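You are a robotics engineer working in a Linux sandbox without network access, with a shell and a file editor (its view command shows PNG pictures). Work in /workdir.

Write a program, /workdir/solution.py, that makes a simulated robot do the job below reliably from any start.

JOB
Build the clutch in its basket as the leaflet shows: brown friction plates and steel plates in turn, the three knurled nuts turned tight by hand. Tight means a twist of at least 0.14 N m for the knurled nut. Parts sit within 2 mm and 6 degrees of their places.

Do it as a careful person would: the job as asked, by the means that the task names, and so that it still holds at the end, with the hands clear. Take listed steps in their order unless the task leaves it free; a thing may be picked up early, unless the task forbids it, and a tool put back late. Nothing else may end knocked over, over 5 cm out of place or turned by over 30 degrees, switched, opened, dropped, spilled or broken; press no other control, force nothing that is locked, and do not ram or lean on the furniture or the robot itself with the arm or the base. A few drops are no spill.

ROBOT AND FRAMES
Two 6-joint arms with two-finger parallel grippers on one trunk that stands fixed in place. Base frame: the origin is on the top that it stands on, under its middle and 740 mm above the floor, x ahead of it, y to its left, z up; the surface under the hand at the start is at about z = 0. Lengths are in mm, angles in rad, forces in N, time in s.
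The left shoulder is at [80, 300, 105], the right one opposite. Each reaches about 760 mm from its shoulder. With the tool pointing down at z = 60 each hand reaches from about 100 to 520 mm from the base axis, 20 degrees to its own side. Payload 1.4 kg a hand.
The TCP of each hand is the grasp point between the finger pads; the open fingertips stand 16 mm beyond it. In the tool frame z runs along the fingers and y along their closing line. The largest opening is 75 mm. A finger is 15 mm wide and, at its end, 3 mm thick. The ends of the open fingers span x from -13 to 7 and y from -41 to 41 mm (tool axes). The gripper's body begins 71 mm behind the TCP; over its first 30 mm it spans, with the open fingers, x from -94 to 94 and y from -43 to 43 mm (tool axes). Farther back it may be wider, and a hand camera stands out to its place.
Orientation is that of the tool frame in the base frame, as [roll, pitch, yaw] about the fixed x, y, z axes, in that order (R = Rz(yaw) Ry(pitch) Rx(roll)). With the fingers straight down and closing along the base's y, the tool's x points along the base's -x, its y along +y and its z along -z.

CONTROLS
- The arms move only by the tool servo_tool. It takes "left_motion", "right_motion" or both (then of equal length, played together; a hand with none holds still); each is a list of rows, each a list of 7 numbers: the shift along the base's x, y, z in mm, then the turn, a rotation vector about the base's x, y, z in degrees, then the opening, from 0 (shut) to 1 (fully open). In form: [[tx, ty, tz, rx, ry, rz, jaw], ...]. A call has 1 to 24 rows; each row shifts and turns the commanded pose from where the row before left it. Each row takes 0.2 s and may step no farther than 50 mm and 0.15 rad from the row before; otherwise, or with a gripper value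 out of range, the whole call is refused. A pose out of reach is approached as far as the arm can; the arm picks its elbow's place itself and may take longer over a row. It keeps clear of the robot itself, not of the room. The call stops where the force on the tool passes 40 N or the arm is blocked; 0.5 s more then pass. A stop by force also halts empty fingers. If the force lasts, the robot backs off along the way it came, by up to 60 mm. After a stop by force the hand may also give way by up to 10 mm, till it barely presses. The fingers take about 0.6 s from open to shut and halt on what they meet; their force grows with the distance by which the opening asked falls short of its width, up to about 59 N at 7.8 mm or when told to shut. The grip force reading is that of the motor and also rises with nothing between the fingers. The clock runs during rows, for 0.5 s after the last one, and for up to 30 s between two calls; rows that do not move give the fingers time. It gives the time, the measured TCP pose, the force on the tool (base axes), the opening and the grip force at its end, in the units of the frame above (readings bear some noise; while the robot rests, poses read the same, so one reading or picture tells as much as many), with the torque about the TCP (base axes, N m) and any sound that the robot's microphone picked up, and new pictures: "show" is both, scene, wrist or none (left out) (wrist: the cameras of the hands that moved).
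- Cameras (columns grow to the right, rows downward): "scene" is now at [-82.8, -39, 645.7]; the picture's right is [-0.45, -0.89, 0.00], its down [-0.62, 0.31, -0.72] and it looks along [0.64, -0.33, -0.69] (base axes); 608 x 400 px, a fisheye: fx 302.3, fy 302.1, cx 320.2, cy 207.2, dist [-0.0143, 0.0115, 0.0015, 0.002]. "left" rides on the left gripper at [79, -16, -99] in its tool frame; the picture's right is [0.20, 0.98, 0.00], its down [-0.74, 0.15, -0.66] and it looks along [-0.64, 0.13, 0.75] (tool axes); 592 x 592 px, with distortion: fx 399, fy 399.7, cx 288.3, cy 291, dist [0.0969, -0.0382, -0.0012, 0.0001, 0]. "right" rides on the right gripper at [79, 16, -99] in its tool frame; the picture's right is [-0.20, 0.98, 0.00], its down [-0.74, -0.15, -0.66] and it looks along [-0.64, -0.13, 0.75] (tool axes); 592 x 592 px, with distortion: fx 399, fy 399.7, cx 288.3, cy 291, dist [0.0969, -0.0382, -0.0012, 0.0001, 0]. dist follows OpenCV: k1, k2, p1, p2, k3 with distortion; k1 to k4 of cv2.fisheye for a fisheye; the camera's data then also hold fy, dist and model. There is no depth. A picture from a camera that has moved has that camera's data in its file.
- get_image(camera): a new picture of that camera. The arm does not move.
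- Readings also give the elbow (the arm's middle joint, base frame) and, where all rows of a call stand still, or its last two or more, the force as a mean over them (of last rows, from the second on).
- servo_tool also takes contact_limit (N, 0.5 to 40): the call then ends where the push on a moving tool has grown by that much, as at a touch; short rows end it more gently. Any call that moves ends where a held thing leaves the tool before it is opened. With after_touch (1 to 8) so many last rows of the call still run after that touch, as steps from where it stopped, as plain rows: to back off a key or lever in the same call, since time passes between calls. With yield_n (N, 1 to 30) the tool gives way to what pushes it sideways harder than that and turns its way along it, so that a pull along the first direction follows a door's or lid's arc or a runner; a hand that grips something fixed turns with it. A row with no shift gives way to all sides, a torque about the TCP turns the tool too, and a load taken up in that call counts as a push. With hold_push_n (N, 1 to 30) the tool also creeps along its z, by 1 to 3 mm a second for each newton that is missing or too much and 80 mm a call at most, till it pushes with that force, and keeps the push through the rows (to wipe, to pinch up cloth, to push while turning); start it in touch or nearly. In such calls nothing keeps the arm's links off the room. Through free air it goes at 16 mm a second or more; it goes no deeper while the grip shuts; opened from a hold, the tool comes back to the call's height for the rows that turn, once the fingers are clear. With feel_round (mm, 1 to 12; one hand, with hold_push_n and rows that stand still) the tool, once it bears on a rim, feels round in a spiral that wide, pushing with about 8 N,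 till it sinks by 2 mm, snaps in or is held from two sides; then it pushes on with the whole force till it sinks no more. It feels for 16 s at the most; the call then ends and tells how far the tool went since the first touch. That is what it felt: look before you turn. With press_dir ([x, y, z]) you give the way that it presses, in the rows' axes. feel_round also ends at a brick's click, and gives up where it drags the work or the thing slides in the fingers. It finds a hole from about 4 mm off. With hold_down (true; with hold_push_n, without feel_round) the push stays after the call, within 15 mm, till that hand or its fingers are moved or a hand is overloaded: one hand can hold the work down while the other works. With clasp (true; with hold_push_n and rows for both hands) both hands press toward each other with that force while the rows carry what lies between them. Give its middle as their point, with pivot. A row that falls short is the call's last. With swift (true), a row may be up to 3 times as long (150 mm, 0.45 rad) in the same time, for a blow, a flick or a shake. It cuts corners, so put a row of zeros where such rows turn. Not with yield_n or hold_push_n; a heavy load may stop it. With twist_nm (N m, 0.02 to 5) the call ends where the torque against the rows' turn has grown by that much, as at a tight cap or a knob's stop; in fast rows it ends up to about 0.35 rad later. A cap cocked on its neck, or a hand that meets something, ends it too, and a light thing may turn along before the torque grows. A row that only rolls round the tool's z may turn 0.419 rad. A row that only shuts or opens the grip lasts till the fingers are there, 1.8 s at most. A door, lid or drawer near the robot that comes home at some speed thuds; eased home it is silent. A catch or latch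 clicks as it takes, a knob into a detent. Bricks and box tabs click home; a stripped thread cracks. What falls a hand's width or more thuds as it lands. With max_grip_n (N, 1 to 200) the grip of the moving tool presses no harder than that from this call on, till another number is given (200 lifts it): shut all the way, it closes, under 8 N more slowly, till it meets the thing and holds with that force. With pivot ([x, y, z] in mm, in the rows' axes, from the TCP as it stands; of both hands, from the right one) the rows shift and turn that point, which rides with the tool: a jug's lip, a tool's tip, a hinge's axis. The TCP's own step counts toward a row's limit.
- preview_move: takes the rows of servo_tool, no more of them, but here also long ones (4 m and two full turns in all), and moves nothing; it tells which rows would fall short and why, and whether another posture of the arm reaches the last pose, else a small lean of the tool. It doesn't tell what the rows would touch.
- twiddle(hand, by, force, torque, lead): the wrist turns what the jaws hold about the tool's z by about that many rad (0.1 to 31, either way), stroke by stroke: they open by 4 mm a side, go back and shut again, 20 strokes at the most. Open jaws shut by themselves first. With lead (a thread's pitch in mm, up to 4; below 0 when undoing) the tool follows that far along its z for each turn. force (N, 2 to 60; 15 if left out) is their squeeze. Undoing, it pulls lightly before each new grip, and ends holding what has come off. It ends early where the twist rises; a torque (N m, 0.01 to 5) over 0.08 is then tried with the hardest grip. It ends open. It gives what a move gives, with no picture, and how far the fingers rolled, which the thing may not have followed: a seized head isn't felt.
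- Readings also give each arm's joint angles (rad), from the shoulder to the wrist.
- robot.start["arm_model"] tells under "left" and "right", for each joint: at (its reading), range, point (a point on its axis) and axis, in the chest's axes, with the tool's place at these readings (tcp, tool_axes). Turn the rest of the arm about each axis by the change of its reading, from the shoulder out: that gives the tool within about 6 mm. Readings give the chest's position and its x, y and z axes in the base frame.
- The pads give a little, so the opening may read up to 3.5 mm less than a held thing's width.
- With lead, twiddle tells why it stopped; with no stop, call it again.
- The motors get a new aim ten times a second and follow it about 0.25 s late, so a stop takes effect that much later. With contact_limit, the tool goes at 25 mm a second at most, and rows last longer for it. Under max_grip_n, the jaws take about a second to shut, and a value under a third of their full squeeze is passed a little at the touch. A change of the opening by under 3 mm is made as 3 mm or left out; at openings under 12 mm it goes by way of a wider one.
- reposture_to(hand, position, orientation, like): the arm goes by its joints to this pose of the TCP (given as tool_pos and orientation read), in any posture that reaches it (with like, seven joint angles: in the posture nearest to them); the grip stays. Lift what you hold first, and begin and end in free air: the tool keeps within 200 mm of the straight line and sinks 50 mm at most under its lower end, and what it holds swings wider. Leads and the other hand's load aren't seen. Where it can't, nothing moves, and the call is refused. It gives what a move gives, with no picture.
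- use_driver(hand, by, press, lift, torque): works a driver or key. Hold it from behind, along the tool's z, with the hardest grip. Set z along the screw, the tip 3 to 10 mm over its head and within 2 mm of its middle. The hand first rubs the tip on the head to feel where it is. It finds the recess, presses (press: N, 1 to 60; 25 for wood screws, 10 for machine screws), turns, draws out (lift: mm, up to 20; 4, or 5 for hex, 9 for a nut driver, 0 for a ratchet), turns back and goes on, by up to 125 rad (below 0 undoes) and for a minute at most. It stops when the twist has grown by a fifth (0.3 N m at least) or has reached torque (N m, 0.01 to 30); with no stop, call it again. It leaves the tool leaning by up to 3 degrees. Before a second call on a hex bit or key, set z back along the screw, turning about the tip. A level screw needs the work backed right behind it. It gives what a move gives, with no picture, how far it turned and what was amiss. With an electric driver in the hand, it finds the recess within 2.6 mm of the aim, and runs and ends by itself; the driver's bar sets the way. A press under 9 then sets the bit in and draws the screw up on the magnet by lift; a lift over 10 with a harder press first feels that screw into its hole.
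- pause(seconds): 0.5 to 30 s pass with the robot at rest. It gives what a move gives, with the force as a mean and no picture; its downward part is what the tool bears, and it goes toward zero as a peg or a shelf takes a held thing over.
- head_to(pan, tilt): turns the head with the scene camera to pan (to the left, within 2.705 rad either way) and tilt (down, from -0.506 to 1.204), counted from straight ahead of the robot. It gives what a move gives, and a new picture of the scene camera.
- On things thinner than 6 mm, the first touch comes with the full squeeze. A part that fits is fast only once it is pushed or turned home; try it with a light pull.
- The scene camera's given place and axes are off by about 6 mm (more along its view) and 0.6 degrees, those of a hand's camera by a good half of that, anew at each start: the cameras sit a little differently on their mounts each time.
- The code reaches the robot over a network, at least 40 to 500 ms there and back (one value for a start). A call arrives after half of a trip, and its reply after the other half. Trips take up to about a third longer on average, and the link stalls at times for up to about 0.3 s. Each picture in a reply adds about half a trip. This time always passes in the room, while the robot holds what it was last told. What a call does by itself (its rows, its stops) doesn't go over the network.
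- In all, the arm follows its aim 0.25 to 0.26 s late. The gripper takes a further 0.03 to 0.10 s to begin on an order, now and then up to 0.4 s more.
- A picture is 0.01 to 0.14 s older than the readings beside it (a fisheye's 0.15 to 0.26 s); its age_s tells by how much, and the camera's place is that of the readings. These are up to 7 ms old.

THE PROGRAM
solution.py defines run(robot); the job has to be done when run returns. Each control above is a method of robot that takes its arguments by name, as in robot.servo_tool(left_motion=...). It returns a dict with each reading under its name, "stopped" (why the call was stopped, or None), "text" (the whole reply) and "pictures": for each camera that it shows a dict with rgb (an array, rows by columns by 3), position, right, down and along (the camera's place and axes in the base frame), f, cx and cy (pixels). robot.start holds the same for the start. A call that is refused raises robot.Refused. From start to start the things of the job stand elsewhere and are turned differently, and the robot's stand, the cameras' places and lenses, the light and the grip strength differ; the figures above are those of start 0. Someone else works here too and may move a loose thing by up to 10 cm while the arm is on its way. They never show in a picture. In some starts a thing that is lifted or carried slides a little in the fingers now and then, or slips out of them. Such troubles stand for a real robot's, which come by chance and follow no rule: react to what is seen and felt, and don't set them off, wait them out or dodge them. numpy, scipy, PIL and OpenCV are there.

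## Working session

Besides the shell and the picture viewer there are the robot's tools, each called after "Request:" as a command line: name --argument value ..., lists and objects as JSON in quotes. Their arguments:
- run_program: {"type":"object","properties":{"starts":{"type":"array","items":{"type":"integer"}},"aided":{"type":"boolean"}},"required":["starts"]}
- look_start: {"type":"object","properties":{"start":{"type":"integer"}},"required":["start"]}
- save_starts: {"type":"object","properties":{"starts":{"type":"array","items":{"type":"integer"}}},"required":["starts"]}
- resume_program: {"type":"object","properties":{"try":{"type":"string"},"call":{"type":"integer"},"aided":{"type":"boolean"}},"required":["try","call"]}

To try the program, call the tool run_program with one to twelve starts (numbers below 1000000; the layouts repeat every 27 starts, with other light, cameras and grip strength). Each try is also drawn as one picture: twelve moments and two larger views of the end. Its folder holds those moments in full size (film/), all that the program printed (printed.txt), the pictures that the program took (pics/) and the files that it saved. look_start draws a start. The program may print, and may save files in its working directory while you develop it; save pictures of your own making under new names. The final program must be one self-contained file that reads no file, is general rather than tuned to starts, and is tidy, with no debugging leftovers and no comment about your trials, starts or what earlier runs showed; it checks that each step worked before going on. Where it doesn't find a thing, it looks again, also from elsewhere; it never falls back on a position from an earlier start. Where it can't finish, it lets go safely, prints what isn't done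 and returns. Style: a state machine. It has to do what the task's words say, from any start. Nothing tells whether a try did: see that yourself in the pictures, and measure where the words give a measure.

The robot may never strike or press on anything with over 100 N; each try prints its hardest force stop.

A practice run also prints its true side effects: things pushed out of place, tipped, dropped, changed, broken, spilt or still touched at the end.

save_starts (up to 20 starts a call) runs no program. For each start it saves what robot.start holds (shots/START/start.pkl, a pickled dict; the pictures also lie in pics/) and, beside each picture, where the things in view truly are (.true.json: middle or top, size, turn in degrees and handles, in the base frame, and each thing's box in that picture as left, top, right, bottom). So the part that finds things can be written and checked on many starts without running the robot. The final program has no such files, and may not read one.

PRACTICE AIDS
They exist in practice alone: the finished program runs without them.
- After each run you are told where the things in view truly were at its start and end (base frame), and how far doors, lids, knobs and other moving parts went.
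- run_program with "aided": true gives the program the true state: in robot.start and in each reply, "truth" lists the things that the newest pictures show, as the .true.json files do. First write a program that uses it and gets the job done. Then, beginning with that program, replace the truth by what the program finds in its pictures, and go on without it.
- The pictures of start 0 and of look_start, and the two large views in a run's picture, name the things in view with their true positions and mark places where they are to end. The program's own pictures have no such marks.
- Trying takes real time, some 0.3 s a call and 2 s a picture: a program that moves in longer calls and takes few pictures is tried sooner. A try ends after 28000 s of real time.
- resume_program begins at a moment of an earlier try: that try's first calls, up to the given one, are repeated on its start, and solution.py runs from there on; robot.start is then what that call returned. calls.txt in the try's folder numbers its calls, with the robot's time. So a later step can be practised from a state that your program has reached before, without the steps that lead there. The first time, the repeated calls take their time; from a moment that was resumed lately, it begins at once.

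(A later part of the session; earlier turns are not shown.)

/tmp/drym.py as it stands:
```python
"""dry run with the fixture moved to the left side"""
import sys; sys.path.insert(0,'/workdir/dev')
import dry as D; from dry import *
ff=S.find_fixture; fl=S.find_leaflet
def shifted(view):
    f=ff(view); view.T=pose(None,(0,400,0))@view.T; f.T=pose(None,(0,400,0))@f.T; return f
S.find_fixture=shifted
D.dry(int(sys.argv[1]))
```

```bash
cd /workdir && sed -i 's/400,0/330,0/g' /tmp/drym.py && timeout 550 python /tmp/drym.py 2 2>&1 | tail -5; grep -E "stroke|plan" /tmp/dry2.txt | cut -c1-120 | sed -n '1,3p;20,30p'; python dev/dry.py 13 | tail -2
```

```text
2 todo 0 calls 581 pics 135 clock 970 cpu 47
#27 t56 c9    plan F(27.7,306.7,14.0 t0 y0)s1.2 l cost 2.2 slant 0 w69 held [ 0.5  0.  12. ] q [-0.66  0.48  1.62  1.04 
#43 t79 c12    plan S(27.2,-163.3,13.0 t0 y0)s1.5 l cost 1.7 slant 0 w16 held [  0.5 -43.   15.3] q [0.6  0.5  1.59 1.06
#59 t103 c14    plan F(-112.8,-163.2,14.0 t0 y0)s1.6 l cost 1.5 slant 0 w69 held [ 0.5  0.  12. ] q [1.09 0.21 1.99 0.94
#340 t533 c46    stroke [96.84] deg 223 False tw 0.30 [-1.1 -1.4 -0.7] [0.0 0.0 0.0|0.0 -0.0 0.0]
#344 t543 c46    stroke [96.22] deg 223 False tw 0.30 [-1.1 -1.4 -0.7] [0.0 0.0 0.0|0.0 0.0 0.0]
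#348 t552 c46    stroke [95.6] deg 223 False tw 0.30 [-1.1 -1.4 -0.7] [0.0 0.0 0.0|0.0 -0.0 0.0]
#352 t561 c46    stroke [94.98] deg 223 False tw 0.30 [-1.1 -1.4 -0.7] [0.0 0.0 0.0|0.0 0.0 0.0]
#356 t571 c46    stroke [94.36] deg 223 False tw 0.30 [-1.1 -1.4 -0.7] [0.0 0.0 0.0|0.0 0.0 0.0]
#360 t580 c46    stroke [93.74] deg 223 False tw 0.30 [-1.1 -1.4 -0.7] [0.0 0.0 0.0|0.0 0.0 0.0]
#364 t590 c46    stroke [93.12] deg 223 False tw 0.30 [-1.1 -1.4 -0.7] [0.0 0.0 0.0|0.0 -0.0 0.0]
#368 t599 c46    stroke [92.5] deg 223 False tw 0.30 [-1.1 -1.4 -0.7] [0.0 0.0 0.0|0.0 0.0 0.0]
#372 t608 c46    stroke [92.8] deg 223 False tw 0.30 [-1.1 -1.4 -0.7] [0.0 0.0 0.0|0.0 0.0 0.0]
#376 t618 c46    stroke [92.18] deg 223 False tw 0.30 [-1.1 -1.4 -0.7] [0.0 0.0 0.0|0.0 0.0 0.0]
#403 t649 c47    plan nut(170.3,-40.5,7.0 t0 y0)s2.1 l cost 0.7 slant 0 w20 held [ 0.5  0.  13.5] q [ 0.36  0.72  1.26  
13 todo 0 calls 599 pics 143 clock 1032 cpu 37
```

```bash
cd /workdir; ls; ls keep | tail; wc -l solution.py; diff <(cat keep/solution_027.py) solution.py | head -200
```

```text
build.sh
dev
keep
pics
runs
shots
solution.py
src
start0
solution_027.py
src_019
src_023
src_024
src_025
src_026
src_027
2540 solution.py
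16c16
< from numpy.linalg import LinAlgError, inv, norm
---
> from numpy.linalg import inv, norm
700a701,707
>     def reach(self, T):
>         """The readings for a pose that the arm is meant to take."""
>         q = self.solve(T, -0.05)
>         if q is None:
>             raise Trouble('the %s arm cannot reach that far' % self.hand)
>         return q
> 
1690c1697,1698
<         self.right, self.left = self.arms = Arm(robot, 'right'), Arm(robot, 'left')
---
>         self.arms = Arm(robot, 'right'), Arm(robot, 'left')
>         self.main = self.arms[0]                # the arm nearer to the basket, which does most of the work
1721c1729
<         """Bare places within easy reach of the right arm, where an arm could put a part down.
---
>         """Bare places within easy reach of the main arm, where an arm could put a part down.
1723c1731
<         R is the part's turn there, with x pointing away from the right arm's base.
---
>         R is the part's turn there, with x pointing away from the main arm's base.
1732,1733c1740,1741
<         own, right = (norm((places - a.base())[:, :2], axis=1) for a in (arm, self.right))
<         costs = ((right - 320) / 70) ** 2 + (np.maximum(own - 400, 0) / 60) ** 2 + norm(places - part.p, axis=1) / 150
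---
>         own, main = (norm((places - a.base())[:, :2], axis=1) for a in (arm, self.main))
>         costs = ((main - 320) / 70) ** 2 + (np.maximum(own - 400, 0) / 60) ** 2 + norm(places - part.p, axis=1) / 150
1739c1747
<             x, y, _ = places[best] - self.right.base()
---
>             x, y, _ = places[best] - self.main.base()
1762a1771
>         self.main = min(self.arms, key=lambda arm: norm(arm.base()[:2]))
2030c2039
<         self.arm = self.world.right
---
>         self.arm = self.world.main
2033c2042
<         self.mishaps = Trouble, robot.Refused, LinAlgError, QhullError, cv2.error
---
>         self.mishaps = Trouble, robot.Refused, ValueError, IndexError, QhullError, cv2.error
2129c2138
<         goals = [step.goal(world.fixture.basket)] if due and (arm is world.right or part.kind is not NUT) else []
---
>         goals = [step.goal(world.fixture.basket)] if due and (arm is world.main or part.kind is not NUT) else []
2142c2151
<             bound = (best.cost if best else np.inf) - extra - 6 * (arm is world.left)
---
>             bound = (best.cost if best else np.inf) - extra - 6 * (arm is not world.main)
2146c2155
<                     plan.cost += extra + 6 * (arm is world.left)
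---
>                     plan.cost += extra + 6 * (arm is not world.main)
2168c2177
<         self.engage(world.right)
---
>         self.engage(world.main)
2172c2181
<         return self.survey if self.scan(self.world.right, 30) else self.choose
---
>         return self.survey if self.scan(self.world.main, 30) else self.choose
2194c2203
<             reach = norm((part.p - world.right.base())[:2])
---
>             reach = norm((part.p - world.main.base())[:2])
2211c2220
<                 arm.jaw, q = grip.loose, arm.solve(self.plan.take @ inv(grip.held), -0.05)
---
>                 arm.jaw, q = grip.loose, arm.reach(self.plan.take @ inv(grip.held))
2214c2223
<                 arm = min(world.arms, key=lambda a: norm((part.p - a.base())[:2]) - 200 * (a is world.right))
---
>                 arm = min(world.arms, key=lambda a: norm((part.p - a.base())[:2]) - 200 * (a is world.main))
2260c2269
<         q, arm.jaw = arm.solve(first, -0.05), 0.0
---
>         q, arm.jaw = arm.reach(first), 0.0
2274c2283
<         q = arm.solve(tool, -0.05)
---
>         q = arm.reach(tool)
2310c2319
<         self.travel(arm, raised(arm, arm.solve(plan.put @ inv(world.held)), height))
---
>         self.travel(arm, raised(arm, arm.reach(plan.put @ inv(world.held)), height))
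2318,2320c2327
<         q = arm.solve(put @ inv(world.held), -0.05)
<         if q is None:
<             raise Trouble('the %s has slid in the fingers' % part.kind.name)
---
>         q = arm.reach(put @ inv(world.held))
2391c2398
<         arm.play([q for q in path[::-1] if q[5] < arm.q[5] - 0.05] or path[:1], swift=True)
---
>         arm.play([q for q in path[::-1] if arm.sign * (arm.q[5] - q[5]) > 0.05] or path[:1], swift=True)
2404c2411
<         stopped, turned = arm.cut_short, arm.q[5] - roll
---
>         stopped, turned = arm.cut_short, arm.sign * (arm.q[5] - roll)
2433c2440
<         world, arm, step = self.world, self.world.right, self.todo[0]
---
>         world, arm, step = self.world, self.world.main, self.todo[0]
```

Request:
run_program --starts '[429,430,431,432,433,434,435,436,437,438,439,440]' --aided false

```text
start 429: the program ran to its end; ended at 1473 s after 730 calls; force stops 0; side effects: none; picture: runs/029_start429/film.png
truly, at the start (base frame, mm): friction plate middle [243.0, -316.0, 2.0], turned -43.0 degrees; steel clutch plate middle [555.0, -513.0, 13.0], turned -41.0 degrees; friction plate middle [456.0, -414.0, 14.0], turned -51.0 degrees; steel clutch plate middle [322.0, -81.0, 13.0], turned -33.0 degrees; friction plate middle [124.0, -81.0, 14.0], turned -57.0 degrees; steel clutch plate middle [555.0, -315.0, 13.0], turned -25.0 degrees; friction plate middle [223.0, 18.0, 14.0], turned -63.0 degrees; pressure plate middle [649.0, -522.0, 17.0], turned -49.0 degrees; release bearing middle [473.0, -434.0, 13.0], turned -149.0 degrees; clutch spring middle [300.0, 170.0, 14.0], turned -97.0 degrees; clutch spring middle [347.0, 114.0, 14.0], turned 24.0 degrees; clutch spring middle [170.0,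 173.0, 14.0], turned -155.0 degrees; leaflet middle [618.0, 29.0, 133.0], turned -45.0 degrees; clutch basket middle [417.0, -219.0, 55.0], turned -45.0 degrees
truly, at the end (base frame, mm): friction plate middle [417.0, -219.0, 53.0], turned -106.0 degrees; friction plate middle [417.0, -220.0, 48.0], turned -47.0 degrees; friction plate middle [418.0, -220.0, 43.0], turned -167.0 degrees; friction plate middle [417.0, -219.0, 38.0], turned -47.0 degrees; pressure plate middle [418.0, -219.0, 65.0], turned 72.0 degrees; release bearing middle [417.0, -219.0, 75.0], turned 160.0 degrees; lifter pin middle [417.0, -220.0, 81.0], turned 133.0 degrees; clutch spring middle [423.0, -246.0, 75.0], turned 163.0 degrees; spring retainer middle [392.0, -211.0, 91.0], turned 174.0 degrees; clutch spring middle [393.0, -212.0, 75.0], turned -19.0 degrees; spring retainer middle [436.0, -201.0, 91.0], turned -45.0 degrees; spring retainer middle [423.0, -245.0, 91.0], turned 151.0 degrees; knurled nut middle [436.0, -201.0, 100.0], turned -56.0 degrees; knurled nut middle [392.0, -212.0, 100.0], turned 83.0 degrees; knurled nut middle [423.0, -245.0, 100.0], turned 120.0 degrees; clutch basket middle [417.0, -219.0, 55.0], turned -47.0 degrees

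start 430: the program ran to its end; ended at 1227 s after 611 calls; force stops 0; side effects: none; picture: runs/029_start430/film.png
truly, at the start (base frame, mm): friction plate middle [180.0, 65.0, 14.0], turned -90.0 degrees; steel clutch plate middle [180.0, -405.0, 13.0], turned -86.0 degrees; friction plate middle [180.0, -265.0, 14.0], turned -96.0 degrees; steel clutch plate middle [320.0, 65.0, 13.0], turned -78.0 degrees; friction plate middle [180.0, 205.0, 14.0], turned -102.0 degrees; steel clutch plate middle [320.0, -265.0, 13.0], turned -70.0 degrees; friction plate middle [320.0, 205.0, 14.0], turned -108.0 degrees; release bearing middle [253.0, -305.0, 5.0], turned 48.0 degrees; clutch spring middle [494.0, 299.0, 14.0], turned 95.0 degrees; clutch spring middle [211.0, 314.0, 14.0], turned 93.0 degrees; clutch spring middle [397.0, -147.0, 14.0], turned 13.0 degrees; knurled nut middle [364.0, -200.0, 7.0], turned -146.0 degrees; knurled nut middle [504.0, -308.0, 7.0], turned 16.0 degrees; knurled nut middle [443.0, -327.0, 19.0], turned -159.0 degrees; clutch basket middle [290.0, -100.0, 55.0], turned -90.0 degrees; leaflet middle [603.0, -44.0, 133.0], turned -92.0 degrees
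truly, at the end (base frame, mm): friction plate middle [289.0, -99.0, 38.0], turned -151.0 degrees; friction plate middle [290.0, -100.0, 48.0], turned -92.0 degrees; friction plate middle [290.0, -101.0, 43.0], turned -92.0 degrees; friction plate middle [290.0, -101.0, 53.0], turned -152.0 degrees; pressure plate middle [290.0, -100.0, 65.0], turned -92.0 degrees; release bearing middle [290.0, -100.0, 75.0], turned 44.0 degrees; lifter pin middle [290.0, -100.0, 81.0], turned -128.0 degrees; clutch spring middle [276.0, -123.0, 75.0], turned 2.0 degrees; spring retainer middle [278.0, -76.0, 91.0], turned -82.0 degrees; clutch spring middle [278.0, -77.0, 75.0], turned -3.0 degrees; spring retainer middle [276.0, -123.0, 91.0], turned 36.0 degrees; clutch spring middle [317.0, -100.0, 75.0], turned 25.0 degrees; spring retainer middle [317.0, -100.0, 91.0], turned -22.0 degrees; knurled nut middle [316.0, -101.0, 100.0], turned -123.0 degrees; knurled nut middle [276.0, -123.0, 100.0], turned 76.0 degrees; knurled nut middle [277.0, -77.0, 100.0], turned -107.0 degrees
Trouble: the fingers did not get round the spring retainer

start 431: the program ran to its end; ended at 1038 s after 588 calls; force stops 0; side effects: none; picture: runs/029_start431/film.png
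truly, at the start (base frame, mm): friction plate middle [180.0, -35.0, 14.0], turned -90.0 degrees; steel clutch plate middle [180.0, -505.0, 13.0], turned -86.0 degrees; friction plate middle [180.0, -365.0, 14.0], turned -96.0 degrees; steel clutch plate middle [320.0, -35.0, 13.0], turned -78.0 degrees; friction plate middle [180.0, 105.0, 14.0], turned -102.0 degrees; steel clutch plate middle [320.0, -365.0, 13.0], turned -70.0 degrees; friction plate middle [320.0, 105.0, 14.0], turned -108.0 degrees; pressure plate middle [283.0, -511.0, 22.0], turned 72.0 degrees; release bearing middle [275.0, -318.0, 5.0], turned 165.0 degrees; clutch spring middle [503.0, 76.0, 14.0], turned -105.0 degrees; clutch spring middle [140.0, 218.0, 14.0], turned -14.0 degrees; clutch spring middle [515.0, 143.0, 14.0], turned -82.0 degrees; knurled nut middle [465.0, -207.0, 7.0], turned 88.0 degrees; knurled nut middle [417.0, -251.0, 7.0], turned 169.0 degrees; knurled nut middle [352.0, -417.0, 7.0], turned -29.0 degrees; clutch basket middle [290.0, -200.0, 55.0], turned -90.0 degrees
truly, at the end (base frame, mm): friction plate middle [290.0, -200.0, 38.0], turned -152.0 degrees; friction plate middle [290.0, -200.0, 53.0], turned -31.0 degrees; friction plate middle [291.0, -200.0, 43.0], turned 148.0 degrees; friction plate middle [290.0, -200.0, 48.0], turned 149.0 degrees; pressure plate middle [290.0, -200.0, 65.0], turned 148.0 degrees; release bearing middle [290.0, -200.0, 75.0], turned 162.0 degrees; lifter pin middle [290.0, -200.0, 81.0], turned -108.0 degrees; clutch spring middle [278.0, -176.0, 75.0], turned -74.0 degrees; spring retainer middle [276.0, -223.0, 91.0], turned 155.0 degrees; clutch spring middle [317.0, -201.0, 75.0], turned -121.0 degrees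; spring retainer middle [317.0, -201.0, 91.0], turned -19.0 degrees; clutch spring middle [277.0, -223.0, 75.0], turned -64.0 degrees; spring retainer middle [277.0, -176.0, 91.0], turned -50.0 degrees; knurled nut middle [276.0, -223.0, 100.0], turned 34.0 degrees; knurled nut middle [277.0, -177.0, 100.0], turned -168.0 degrees; knurled nut middle [316.0, -201.0, 100.0], turned 14.0 degrees

start 432: the program ran to its end; ended at 1057 s after 576 calls; force stops 0; side effects: none; picture: runs/029_start432/film.png
truly, at the start (base frame, mm): friction plate middle [75.0, -126.0, 2.0], turned -98.0 degrees; steel clutch plate middle [180.0, -505.0, 13.0], turned -86.0 degrees; friction plate middle [180.0, -365.0, 14.0], turned -96.0 degrees; steel clutch plate middle [320.0, -35.0, 13.0], turned -78.0 degrees; friction plate middle [180.0, 105.0, 14.0], turned -102.0 degrees; steel clutch plate middle [320.0, -365.0, 13.0], turned -70.0 degrees; friction plate middle [323.0, 103.0, 14.0], turned -104.0 degrees; pressure plate middle [338.0, -468.0, 20.0], turned -152.0 degrees; release bearing middle [401.0, -183.0, 5.0], turned -53.0 degrees; clutch spring middle [406.0, -136.0, 14.0], turned 3.0 degrees; clutch spring middle [119.0, 15.0, 14.0], turned 69.0 degrees; clutch spring middle [458.0, -202.0, 14.0], turned -147.0 degrees; knurled nut middle [459.0, -260.0, 7.0], turned 174.0 degrees; knurled nut middle [382.0, -263.0, 7.0], turned -65.0 degrees; clutch basket middle [290.0, -200.0, 55.0], turned -90.0 degrees; leaflet middle [607.0, -159.0, 133.0], turned -90.0 degrees
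truly, at the end (base frame, mm): friction plate middle [289.0, -199.0, 53.0], turned -152.0 degrees; friction plate middle [290.0, -200.0, 48.0], turned -32.0 degrees; friction plate middle [290.0, -199.0, 38.0], turned 148.0 degrees; friction plate middle [291.0, -200.0, 43.0], turned -32.0 degrees; pressure plate middle [291.0, -200.0, 65.0], turned -92.0 degrees; release bearing middle [291.0, -200.0, 75.0], turned -50.0 degrees; lifter pin middle [291.0, -199.0, 81.0], turned 157.0 degrees; clutch spring middle [278.0, -177.0, 75.0], turned 77.0 degrees; spring retainer middle [276.0, -222.0, 91.0], turned 140.0 degrees; clutch spring middle [317.0, -200.0, 75.0], turned -6.0 degrees; spring retainer middle [277.0, -177.0, 91.0], turned 155.0 degrees; clutch spring middle [276.0, -222.0, 75.0], turned -160.0 degrees; spring retainer middle [316.0, -201.0, 91.0], turned -73.0 degrees; knurled nut middle [277.0, -177.0, 100.0], turned 125.0 degrees; knurled nut middle [316.0, -201.0, 100.0], turned -49.0 degrees; knurled nut middle [276.0, -223.0, 100.0], turned -113.0 degrees
Trouble: the fingers missed the friction plate

start 433: the program ran to its end; ended at 1297 s after 618 calls; force stops 0; side effects: none; picture: runs/029_start433/film.png
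truly, at the start (base frame, mm): friction plate middle [180.0, 65.0, 14.0], turned -90.0 degrees; steel clutch plate middle [180.0, -405.0, 13.0], turned -86.0 degrees; friction plate middle [180.0, -265.0, 14.0], turned -96.0 degrees; steel clutch plate middle [320.0, 65.0, 13.0], turned -78.0 degrees; friction plate middle [180.0, 205.0, 14.0], turned -102.0 degrees; steel clutch plate middle [320.0, -265.0, 13.0], turned -70.0 degrees; friction plate middle [320.0, 205.0, 14.0], turned -108.0 degrees; release bearing middle [329.0, -207.0, 13.0], turned 99.0 degrees; clutch spring middle [408.0, -48.0, 14.0], turned -3.0 degrees; spring retainer middle [425.0, 115.0, 22.0], turned -90.0 degrees; clutch spring middle [541.0, 278.0, 14.0], turned -103.0 degrees; clutch spring middle [180.0, 321.0, 14.0], turned 114.0 degrees; knurled nut middle [433.0, -170.0, 7.0], turned 153.0 degrees; knurled nut middle [432.0, -287.0, 19.0], turned 164.0 degrees; knurled nut middle [481.0, -345.0, 7.0], turned 142.0 degrees; clutch basket middle [290.0, -100.0, 55.0], turned -90.0 degrees
truly, at the end (base frame, mm): friction plate middle [290.0, -100.0, 38.0], turned -92.0 degrees; friction plate middle [290.0, -100.0, 43.0], turned -92.0 degrees; friction plate middle [290.0, -100.0, 48.0], turned -152.0 degrees; friction plate middle [290.0, -99.0, 53.0], turned 148.0 degrees; pressure plate middle [290.0, -101.0, 65.0], turned -92.0 degrees; release bearing middle [291.0, -101.0, 75.0], turned 93.0 degrees; lifter pin middle [290.0, -101.0, 81.0], turned -9.0 degrees; clutch spring middle [317.0, -101.0, 75.0], turned 11.0 degrees; spring retainer middle [276.0, -122.0, 91.0], turned -105.0 degrees; clutch spring middle [277.0, -123.0, 75.0], turned 165.0 degrees; spring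 retainer middle [278.0, -77.0, 91.0], turned 101.0 degrees; clutch spring middle [278.0, -77.0, 75.0], turned -109.0 degrees; spring retainer middle [317.0, -101.0, 91.0], turned 76.0 degrees; knurled nut middle [277.0, -77.0, 100.0], turned 133.0 degrees; knurled nut middle [316.0, -101.0, 100.0], turned -162.0 degrees; knurled nut middle [276.0, -123.0, 100.0], turned -175.0 degrees

start 434: the program ran to its end; ended at 1491 s after 674 calls; force stops 0; side effects: none; picture: runs/029_start434/film.png
truly, at the start (base frame, mm): friction plate middle [180.0, 65.0, 14.0], turned -90.0 degrees; steel clutch plate middle [180.0, -405.0, 13.0], turned -86.0 degrees; friction plate middle [180.0, -265.0, 14.0], turned -96.0 degrees; steel clutch plate middle [320.0, 65.0, 13.0], turned -78.0 degrees; friction plate middle [180.0, 205.0, 14.0], turned -102.0 degrees; steel clutch plate middle [320.0, -265.0, 13.0], turned -70.0 degrees; friction plate middle [320.0, 205.0, 14.0], turned -108.0 degrees; pressure plate middle [221.0, -426.0, 22.0], turned -41.0 degrees; release bearing middle [449.0, -45.0, 5.0], turned -148.0 degrees; clutch spring middle [543.0, 208.0, 14.0], turned 87.0 degrees; clutch spring middle [498.0, 218.0, 14.0], turned 88.0 degrees; clutch spring middle [422.0, -110.0, 14.0], turned 30.0 degrees; knurled nut middle [463.0, -142.0, 7.0], turned 54.0 degrees; knurled nut middle [487.0, -267.0, 7.0], turned -6.0 degrees; knurled nut middle [464.0, -398.0, 7.0], turned -44.0 degrees; clutch basket middle [290.0, -100.0, 55.0], turned -90.0 degrees
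truly, at the end (base frame, mm): friction plate middle [290.0, -99.0, 38.0], turned -151.0 degrees; friction plate middle [290.0, -100.0, 48.0], turned -152.0 degrees; friction plate middle [290.0, -100.0, 43.0], turned -152.0 degrees; friction plate middle [290.0, -100.0, 53.0], turned -92.0 degrees; pressure plate middle [290.0, -101.0, 65.0], turned 28.0 degrees; release bearing middle [291.0, -101.0, 75.0], turned 144.0 degrees; lifter pin middle [291.0, -100.0, 81.0], turned 116.0 degrees; clutch spring middle [277.0, -122.0, 75.0], turned 1.0 degrees; spring retainer middle [278.0, -76.0, 91.0], turned -80.0 degrees; clutch spring middle [277.0, -76.0, 75.0], turned 34.0 degrees; spring retainer middle [276.0, -122.0, 91.0], turned -8.0 degrees; clutch spring middle [316.0, -100.0, 75.0], turned 23.0 degrees; spring retainer middle [317.0, -100.0, 91.0], turned -22.0 degrees; knurled nut middle [276.0, -123.0, 100.0], turned 35.0 degrees; knurled nut middle [277.0, -77.0, 100.0], turned -42.0 degrees; knurled nut middle [316.0, -101.0, 100.0], turned 33.0 degrees
Trouble: the release bearing does not go into its place
Trouble: the spring retainer has slid in the fingers

start 435: the program ran to its end; ended at 1205 s after 599 calls; force stops 0; side effects: none; picture: runs/029_start435/film.png
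truly, at the start (base frame, mm): friction plate middle [180.0, 65.0, 14.0], turned -90.0 degrees; steel clutch plate middle [180.0, -405.0, 13.0], turned -86.0 degrees; friction plate middle [180.0, -265.0, 14.0], turned -96.0 degrees; steel clutch plate middle [320.0, 65.0, 13.0], turned -78.0 degrees; friction plate middle [180.0, 205.0, 14.0], turned -102.0 degrees; steel clutch plate middle [320.0, -265.0, 13.0], turned -70.0 degrees; friction plate middle [320.0, 205.0, 14.0], turned -108.0 degrees; pressure plate middle [301.0, -378.0, 20.0], turned -54.0 degrees; release bearing middle [466.0, -149.0, 5.0], turned 154.0 degrees; clutch spring middle [503.0, 226.0, 14.0], turned -27.0 degrees; clutch spring middle [414.0, 324.0, 14.0], turned 131.0 degrees; clutch spring middle [573.0, 189.0, 14.0], turned 81.0 degrees; knurled nut middle [476.0, -201.0, 7.0], turned -66.0 degrees; knurled nut middle [342.0, -202.0, 7.0], turned -82.0 degrees; knurled nut middle [409.0, -281.0, 19.0], turned 35.0 degrees; clutch basket middle [290.0, -100.0, 55.0], turned -90.0 degrees
truly, at the end (base frame, mm): friction plate middle [289.0, -100.0, 38.0], turned -91.0 degrees; friction plate middle [290.0, -100.0, 43.0], turned -31.0 degrees; friction plate middle [290.0, -101.0, 48.0], turned -92.0 degrees; friction plate middle [289.0, -100.0, 53.0], turned 148.0 degrees; pressure plate middle [290.0, -101.0, 65.0], turned 28.0 degrees; release bearing middle [290.0, -100.0, 75.0], turned 65.0 degrees; lifter pin middle [290.0, -100.0, 81.0], turned -18.0 degrees; clutch spring middle [317.0, -101.0, 75.0], turned -5.0 degrees; spring retainer middle [317.0, -101.0, 91.0], turned -91.0 degrees; clutch spring middle [276.0, -122.0, 75.0], turned 31.0 degrees; spring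 retainer middle [276.0, -122.0, 91.0], turned -116.0 degrees; clutch spring middle [278.0, -77.0, 75.0], turned 15.0 degrees; spring retainer middle [278.0, -77.0, 91.0], turned -165.0 degrees; knurled nut middle [276.0, -123.0, 100.0], turned -117.0 degrees; knurled nut middle [316.0, -101.0, 100.0], turned -51.0 degrees; knurled nut middle [277.0, -77.0, 100.0], turned 77.0 degrees
Trouble: the friction plate is not in the fingers as it should be
Trouble: the fingers did not get round the spring retainer
Trouble: the fingers did not get round the spring retainer

start 436: the program ran to its end; ended at 1170 s after 664 calls; force stops 0; side effects: none; picture: runs/029_start436/film.png
truly, at the start (base frame, mm): friction plate middle [260.0, -291.0, 2.0], turned -51.0 degrees; steel clutch plate middle [555.0, -513.0, 13.0], turned -41.0 degrees; friction plate middle [456.0, -414.0, 14.0], turned -51.0 degrees; steel clutch plate middle [322.0, -81.0, 13.0], turned -33.0 degrees; friction plate middle [124.0, -81.0, 14.0], turned -57.0 degrees; steel clutch plate middle [555.0, -315.0, 13.0], turned -25.0 degrees; friction plate middle [223.0, 18.0, 14.0], turned -63.0 degrees; pressure plate middle [631.0, -450.0, 23.0], turned -171.0 degrees; release bearing middle [471.0, -398.0, 14.0], turned -17.0 degrees; clutch spring middle [442.0, 28.0, 14.0], turned 0.0 degrees; clutch spring middle [388.0, 189.0, 14.0], turned -76.0 degrees; clutch spring middle [225.0, 209.0, 14.0], turned 66.0 degrees; knurled nut middle [574.0, -213.0, 19.0], turned -126.0 degrees; knurled nut middle [613.0, -254.0, 19.0], turned 31.0 degrees; clutch basket middle [417.0, -219.0, 55.0], turned -45.0 degrees; leaflet middle [624.0, 31.0, 133.0], turned -44.0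 degrees
truly, at the end (base frame, mm): friction plate middle [418.0, -219.0, 53.0], turned 13.0 degrees; friction plate middle [418.0, -219.0, 43.0], turned -46.0 degrees; friction plate middle [417.0, -218.0, 48.0], turned -107.0 degrees; friction plate middle [418.0, -219.0, 38.0], turned -106.0 degrees; pressure plate middle [418.0, -219.0, 65.0], turned -167.0 degrees; release bearing middle [418.0, -219.0, 75.0], turned -18.0 degrees; lifter pin middle [417.0, -219.0, 81.0], turned -165.0 degrees; spring retainer middle [391.0, -212.0, 91.0], turned -96.0 degrees; clutch spring middle [423.0, -245.0, 75.0], turned -66.0 degrees; spring retainer middle [437.0, -201.0, 91.0], turned -60.0 degrees; clutch spring middle [393.0, -212.0, 75.0], turned 6.0 degrees; spring retainer middle [424.0, -245.0, 91.0], turned -151.0 degrees; knurled nut middle [436.0, -201.0, 100.0], turned -89.0 degrees; knurled nut middle [392.0, -212.0, 100.0], turned 124.0 degrees; knurled nut middle [423.0, -245.0, 100.0], turned 72.0 degrees; clutch basket middle [417.0, -219.0, 55.0], turned -47.0 degrees
Trouble: the release bearing does not go into its place

start 437: the program ran to its end; ended at 1292 s after 654 calls; force stops 0; side effects: none; picture: runs/029_start437/film.png
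truly, at the start (base frame, mm): friction plate middle [233.0, -315.0, 2.0], turned -33.0 degrees; steel clutch plate middle [554.0, -512.0, 14.0], turned -44.0 degrees; friction plate middle [456.0, -414.0, 14.0], turned -51.0 degrees; steel clutch plate middle [322.0, -81.0, 13.0], turned -33.0 degrees; friction plate middle [124.0, -81.0, 14.0], turned -57.0 degrees; steel clutch plate middle [555.0, -315.0, 13.0], turned -25.0 degrees; friction plate middle [223.0, 18.0, 14.0], turned -63.0 degrees; pressure plate middle [575.0, -462.0, 20.0], turned -43.0 degrees; clutch spring middle [493.0, -87.0, 14.0], turned -135.0 degrees; clutch spring middle [363.0, 105.0, 14.0], turned 47.0 degrees; clutch spring middle [397.0, 74.0, 14.0], turned 80.0 degrees; knurled nut middle [719.0, -243.0, 7.0], turned 133.0 degrees; clutch basket middle [417.0, -219.0, 55.0], turned -45.0 degrees; leaflet middle [625.0, 17.0, 133.0], turned -45.0 degrees
truly, at the end (base frame, mm): friction plate middle [418.0, -220.0, 53.0], turned 14.0 degrees; friction plate middle [417.0, -219.0, 43.0], turned -106.0 degrees; friction plate middle [418.0, -219.0, 48.0], turned -47.0 degrees; friction plate middle [418.0, -219.0, 38.0], turned -46.0 degrees; pressure plate middle [418.0, -219.0, 65.0], turned -47.0 degrees; release bearing middle [418.0, -219.0, 75.0], turned 115.0 degrees; lifter pin middle [418.0, -219.0, 81.0], turned 167.0 degrees; spring retainer middle [392.0, -211.0, 91.0], turned -69.0 degrees; clutch spring middle [423.0, -246.0, 75.0], turned -152.0 degrees; clutch spring middle [392.0, -212.0, 75.0], turned 118.0 degrees; spring retainer middle [423.0, -245.0, 91.0], turned -46.0 degrees; knurled nut middle [436.0, -201.0, 100.0], turned -107.0 degrees; knurled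 nut middle [392.0, -212.0, 100.0], turned 147.0 degrees; knurled nut middle [423.0, -245.0, 100.0], turned 68.0 degrees; clutch basket middle [417.0, -219.0, 55.0], turned -47.0 degrees

start 438: the program ran to its end; ended at 1179 s after 618 calls; force stops 0; side effects: none; picture: runs/029_start438/film.png
truly, at the start (base frame, mm): friction plate middle [180.0, -135.0, 14.0], turned -90.0 degrees; steel clutch plate middle [180.0, -605.0, 13.0], turned -86.0 degrees; friction plate middle [180.0, -465.0, 14.0], turned -96.0 degrees; steel clutch plate middle [320.0, -135.0, 13.0], turned -78.0 degrees; friction plate middle [180.0, 5.0, 14.0], turned -102.0 degrees; steel clutch plate middle [320.0, -465.0, 13.0], turned -70.0 degrees; friction plate middle [320.0, 5.0, 14.0], turned -108.0 degrees; pressure plate middle [260.0, -676.0, 17.0], turned 139.0 degrees; release bearing middle [-12.0, -488.0, 5.0], turned 85.0 degrees; clutch spring middle [329.0, 145.0, 14.0], turned 123.0 degrees; clutch spring middle [96.0, 100.0, 14.0], turned 76.0 degrees; clutch spring middle [475.0, -298.0, 14.0], turned 148.0 degrees; spring retainer middle [425.0, -185.0, 22.0], turned -90.0 degrees; knurled nut middle [398.0, -282.0, 7.0], turned -22.0 degrees; knurled nut middle [482.0, -429.0, 7.0], turned 78.0 degrees; clutch basket middle [290.0, -300.0, 55.0], turned -90.0 degrees
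truly, at the end (base frame, mm): friction plate middle [290.0, -299.0, 53.0], turned -152.0 degrees; friction plate middle [290.0, -300.0, 48.0], turned -92.0 degrees; friction plate middle [290.0, -300.0, 38.0], turned -152.0 degrees; friction plate middle [290.0, -300.0, 43.0], turned -152.0 degrees; pressure plate middle [290.0, -299.0, 65.0], turned 148.0 degrees; release bearing middle [290.0, -299.0, 75.0], turned -164.0 degrees; lifter pin middle [289.0, -299.0, 81.0], turned 172.0 degrees; clutch spring middle [276.0, -323.0, 75.0], turned -6.0 degrees; spring retainer middle [276.0, -323.0, 91.0], turned -162.0 degrees; clutch spring middle [317.0, -300.0, 75.0], turned 62.0 degrees; spring retainer middle [277.0, -276.0, 91.0], turned -142.0 degrees; clutch spring middle [277.0, -277.0, 75.0], turned 16.0 degrees; spring retainer middle [317.0, -301.0, 91.0], turned -68.0 degrees; knurled nut middle [316.0, -301.0, 100.0], turned -21.0 degrees; knurled nut middle [276.0, -323.0, 100.0], turned 141.0 degrees; knurled nut middle [277.0, -277.0, 100.0], turned 15.0 degrees

start 439: the program ran to its end; ended at 1181 s after 635 calls; force stops 0; side effects: none; picture: runs/029_start439/film.png
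truly, at the start (base frame, mm): friction plate middle [221.0, -342.0, 2.0], turned -62.0 degrees; steel clutch plate middle [555.0, -513.0, 13.0], turned -41.0 degrees; friction plate middle [456.0, -414.0, 14.0], turned -51.0 degrees; steel clutch plate middle [322.0, -81.0, 13.0], turned -33.0 degrees; friction plate middle [124.0, -81.0, 14.0], turned -57.0 degrees; steel clutch plate middle [555.0, -315.0, 13.0], turned -25.0 degrees; friction plate middle [223.0, 18.0, 14.0], turned -63.0 degrees; pressure plate middle [684.0, -470.0, 18.0], turned 29.0 degrees; release bearing middle [653.0, -592.0, 5.0], turned 174.0 degrees; clutch spring middle [123.0, 104.0, 14.0], turned -55.0 degrees; spring retainer middle [361.0, 28.0, 22.0], turned -45.0 degrees; clutch spring middle [410.0, 163.0, 14.0], turned 141.0 degrees; clutch spring middle [278.0, 267.0, 14.0], turned 12.0 degrees; leaflet middle [659.0, -5.0, 133.0], turned -45.0 degrees
truly, at the end (base frame, mm): friction plate middle [418.0, -219.0, 53.0], turned 13.0 degrees; friction plate middle [417.0, -219.0, 43.0], turned 73.0 degrees; friction plate middle [417.0, -218.0, 48.0], turned -47.0 degrees; friction plate middle [417.0, -218.0, 38.0], turned -46.0 degrees; pressure plate middle [417.0, -219.0, 65.0], turned 73.0 degrees; release bearing middle [417.0, -219.0, 75.0], turned -133.0 degrees; lifter pin middle [417.0, -219.0, 81.0], turned -151.0 degrees; spring retainer middle [436.0, -201.0, 91.0], turned -67.0 degrees; clutch spring middle [393.0, -211.0, 75.0], turned 99.0 degrees; spring retainer middle [391.0, -211.0, 91.0], turned -106.0 degrees; clutch spring middle [424.0, -245.0, 75.0], turned -8.0 degrees; spring retainer middle [423.0, -245.0, 91.0], turned -166.0 degrees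; knurled nut middle [436.0, -201.0, 100.0], turned -21.0 degrees; knurled nut middle [423.0, -245.0, 100.0], turned -16.0 degrees; knurled nut middle [392.0, -212.0, 100.0], turned -146.0 degrees; clutch basket middle [417.0, -219.0, 55.0], turned -47.0 degrees
Trouble: the fingers did not get round the steel plate

start 440: the program ran to its end; ended at 1231 s after 604 calls; force stops 0; side effects: none; picture: runs/029_start440/film.png
truly, at the start (base frame, mm): friction plate middle [180.0, 65.0, 14.0], turned -90.0 degrees; steel clutch plate middle [180.0, -405.0, 13.0], turned -86.0 degrees; friction plate middle [180.0, -265.0, 14.0], turned -96.0 degrees; steel clutch plate middle [320.0, 65.0, 13.0], turned -78.0 degrees; friction plate middle [180.0, 205.0, 14.0], turned -102.0 degrees; steel clutch plate middle [320.0, -265.0, 13.0], turned -70.0 degrees; friction plate middle [327.0, 206.0, 14.0], turned -108.0 degrees; pressure plate middle [298.0, -346.0, 23.0], turned 103.0 degrees; release bearing middle [481.0, -358.0, 5.0], turned -175.0 degrees; lifter pin middle [478.0, -289.0, 10.0], turned -90.0 degrees; clutch spring middle [435.0, 329.0, 14.0], turned -17.0 degrees; clutch spring middle [522.0, 162.0, 14.0], turned 134.0 degrees; clutch spring middle [433.0, -38.0, 14.0], turned -42.0 degrees; knurled nut middle [338.0, -246.0, 12.0], turned -132.0 degrees; knurled nut middle [393.0, -295.0, 9.0], turned -78.0 degrees; clutch basket middle [290.0, -100.0, 55.0], turned -90.0 degrees
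truly, at the end (base frame, mm): friction plate middle [291.0, -100.0, 38.0], turned -152.0 degrees; friction plate middle [290.0, -100.0, 53.0], turned -32.0 degrees; friction plate middle [291.0, -100.0, 43.0], turned -92.0 degrees; steel clutch plate middle [290.0, -100.0, 50.0], turned -92.0 degrees; friction plate middle [290.0, -100.0, 48.0], turned -91.0 degrees; pressure plate middle [291.0, -99.0, 65.0], turned 148.0 degrees; release bearing middle [291.0, -99.0, 75.0], turned -142.0 degrees; lifter pin middle [291.0, -100.0, 81.0], turned -36.0 degrees; clutch spring middle [277.0, -123.0, 75.0], turned -102.0 degrees; spring retainer middle [276.0, -122.0, 91.0], turned -103.0 degrees; clutch spring middle [278.0, -76.0, 75.0], turned 73.0 degrees; spring retainer middle [278.0, -76.0, 91.0], turned 177.0 degrees; clutch spring middle [316.0, -101.0, 75.0], turned -102.0 degrees; spring retainer middle [316.0, -101.0, 91.0], turned 174.0 degrees; knurled nut middle [276.0, -123.0, 100.0], turned -25.0 degrees; knurled nut middle [316.0, -101.0, 100.0], turned -118.0 degrees
```

```bash
cd /workdir; cat dev/ends.py; python dev/ends.py 029; for d in runs/029_*; do echo "== $d"; cat $d/printed.txt; done; cp solution.py keep/solution_029.py; rm -rf keep/src_029; cp -r src keep/src_029
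```

```text
"""ends.py RUNPREFIX: last wrist picture and the end view of each start"""
import sys,glob,numpy as np,cv2
from PIL import Image
ims=[]
for d in sorted(glob.glob('/workdir/runs/%s_start*'%sys.argv[1])):
    f=max(glob.glob(d+'/pics/*_right.png'),key=lambda f:int(f.split('/')[-1].split('_')[0]))
    a=np.array(Image.open(f).convert('RGB'))[::-1,::-1][200:560,116:476].copy()
    cv2.putText(a,d.split('start')[-1],(5,20),0,.7,(255,255,0),2);ims.append(a)
while len(ims)%4: ims.append(0*ims[0])
Image.fromarray(np.vstack([np.hstack(ims[i:i+4]) for i in range(0,len(ims),4)])).save('/tmp/a.png')
ims=[]
for d in sorted(glob.glob('/workdir/runs/%s_start*'%sys.argv[1])):
    a=np.array(Image.open(d+'/film.png').convert('RGB'))[600:,16:500].copy()
    cv2.putText(a,d.split('start')[-1],(5,20),0,.7,(255,255,0),2);ims.append(a)
while len(ims)%3: ims.append(0*ims[0])
Image.fromarray(np.vstack([np.hstack(ims[i:i+3]) for i in range(0,len(ims),3)])).save('/tmp/b.png')
== runs/029_start429
== runs/029_start430
Trouble: the fingers did not get round the spring retainer
== runs/029_start431
== runs/029_start432
Trouble: the fingers missed the friction plate
== runs/029_start433
== runs/029_start434
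Trouble: the release bearing does not go into its place
Trouble: the spring retainer has slid in the fingers
== runs/029_start435
Trouble: the friction plate is not in the fingers as it should be
Trouble: the fingers did not get round the spring retainer
Trouble: the fingers did not get round the spring retainer
== runs/029_start436
Trouble: the release bearing does not go into its place
== runs/029_start437
== runs/029_start438
== runs/029_start439
Trouble: the fingers did not get round the steel plate
== runs/029_start440
```

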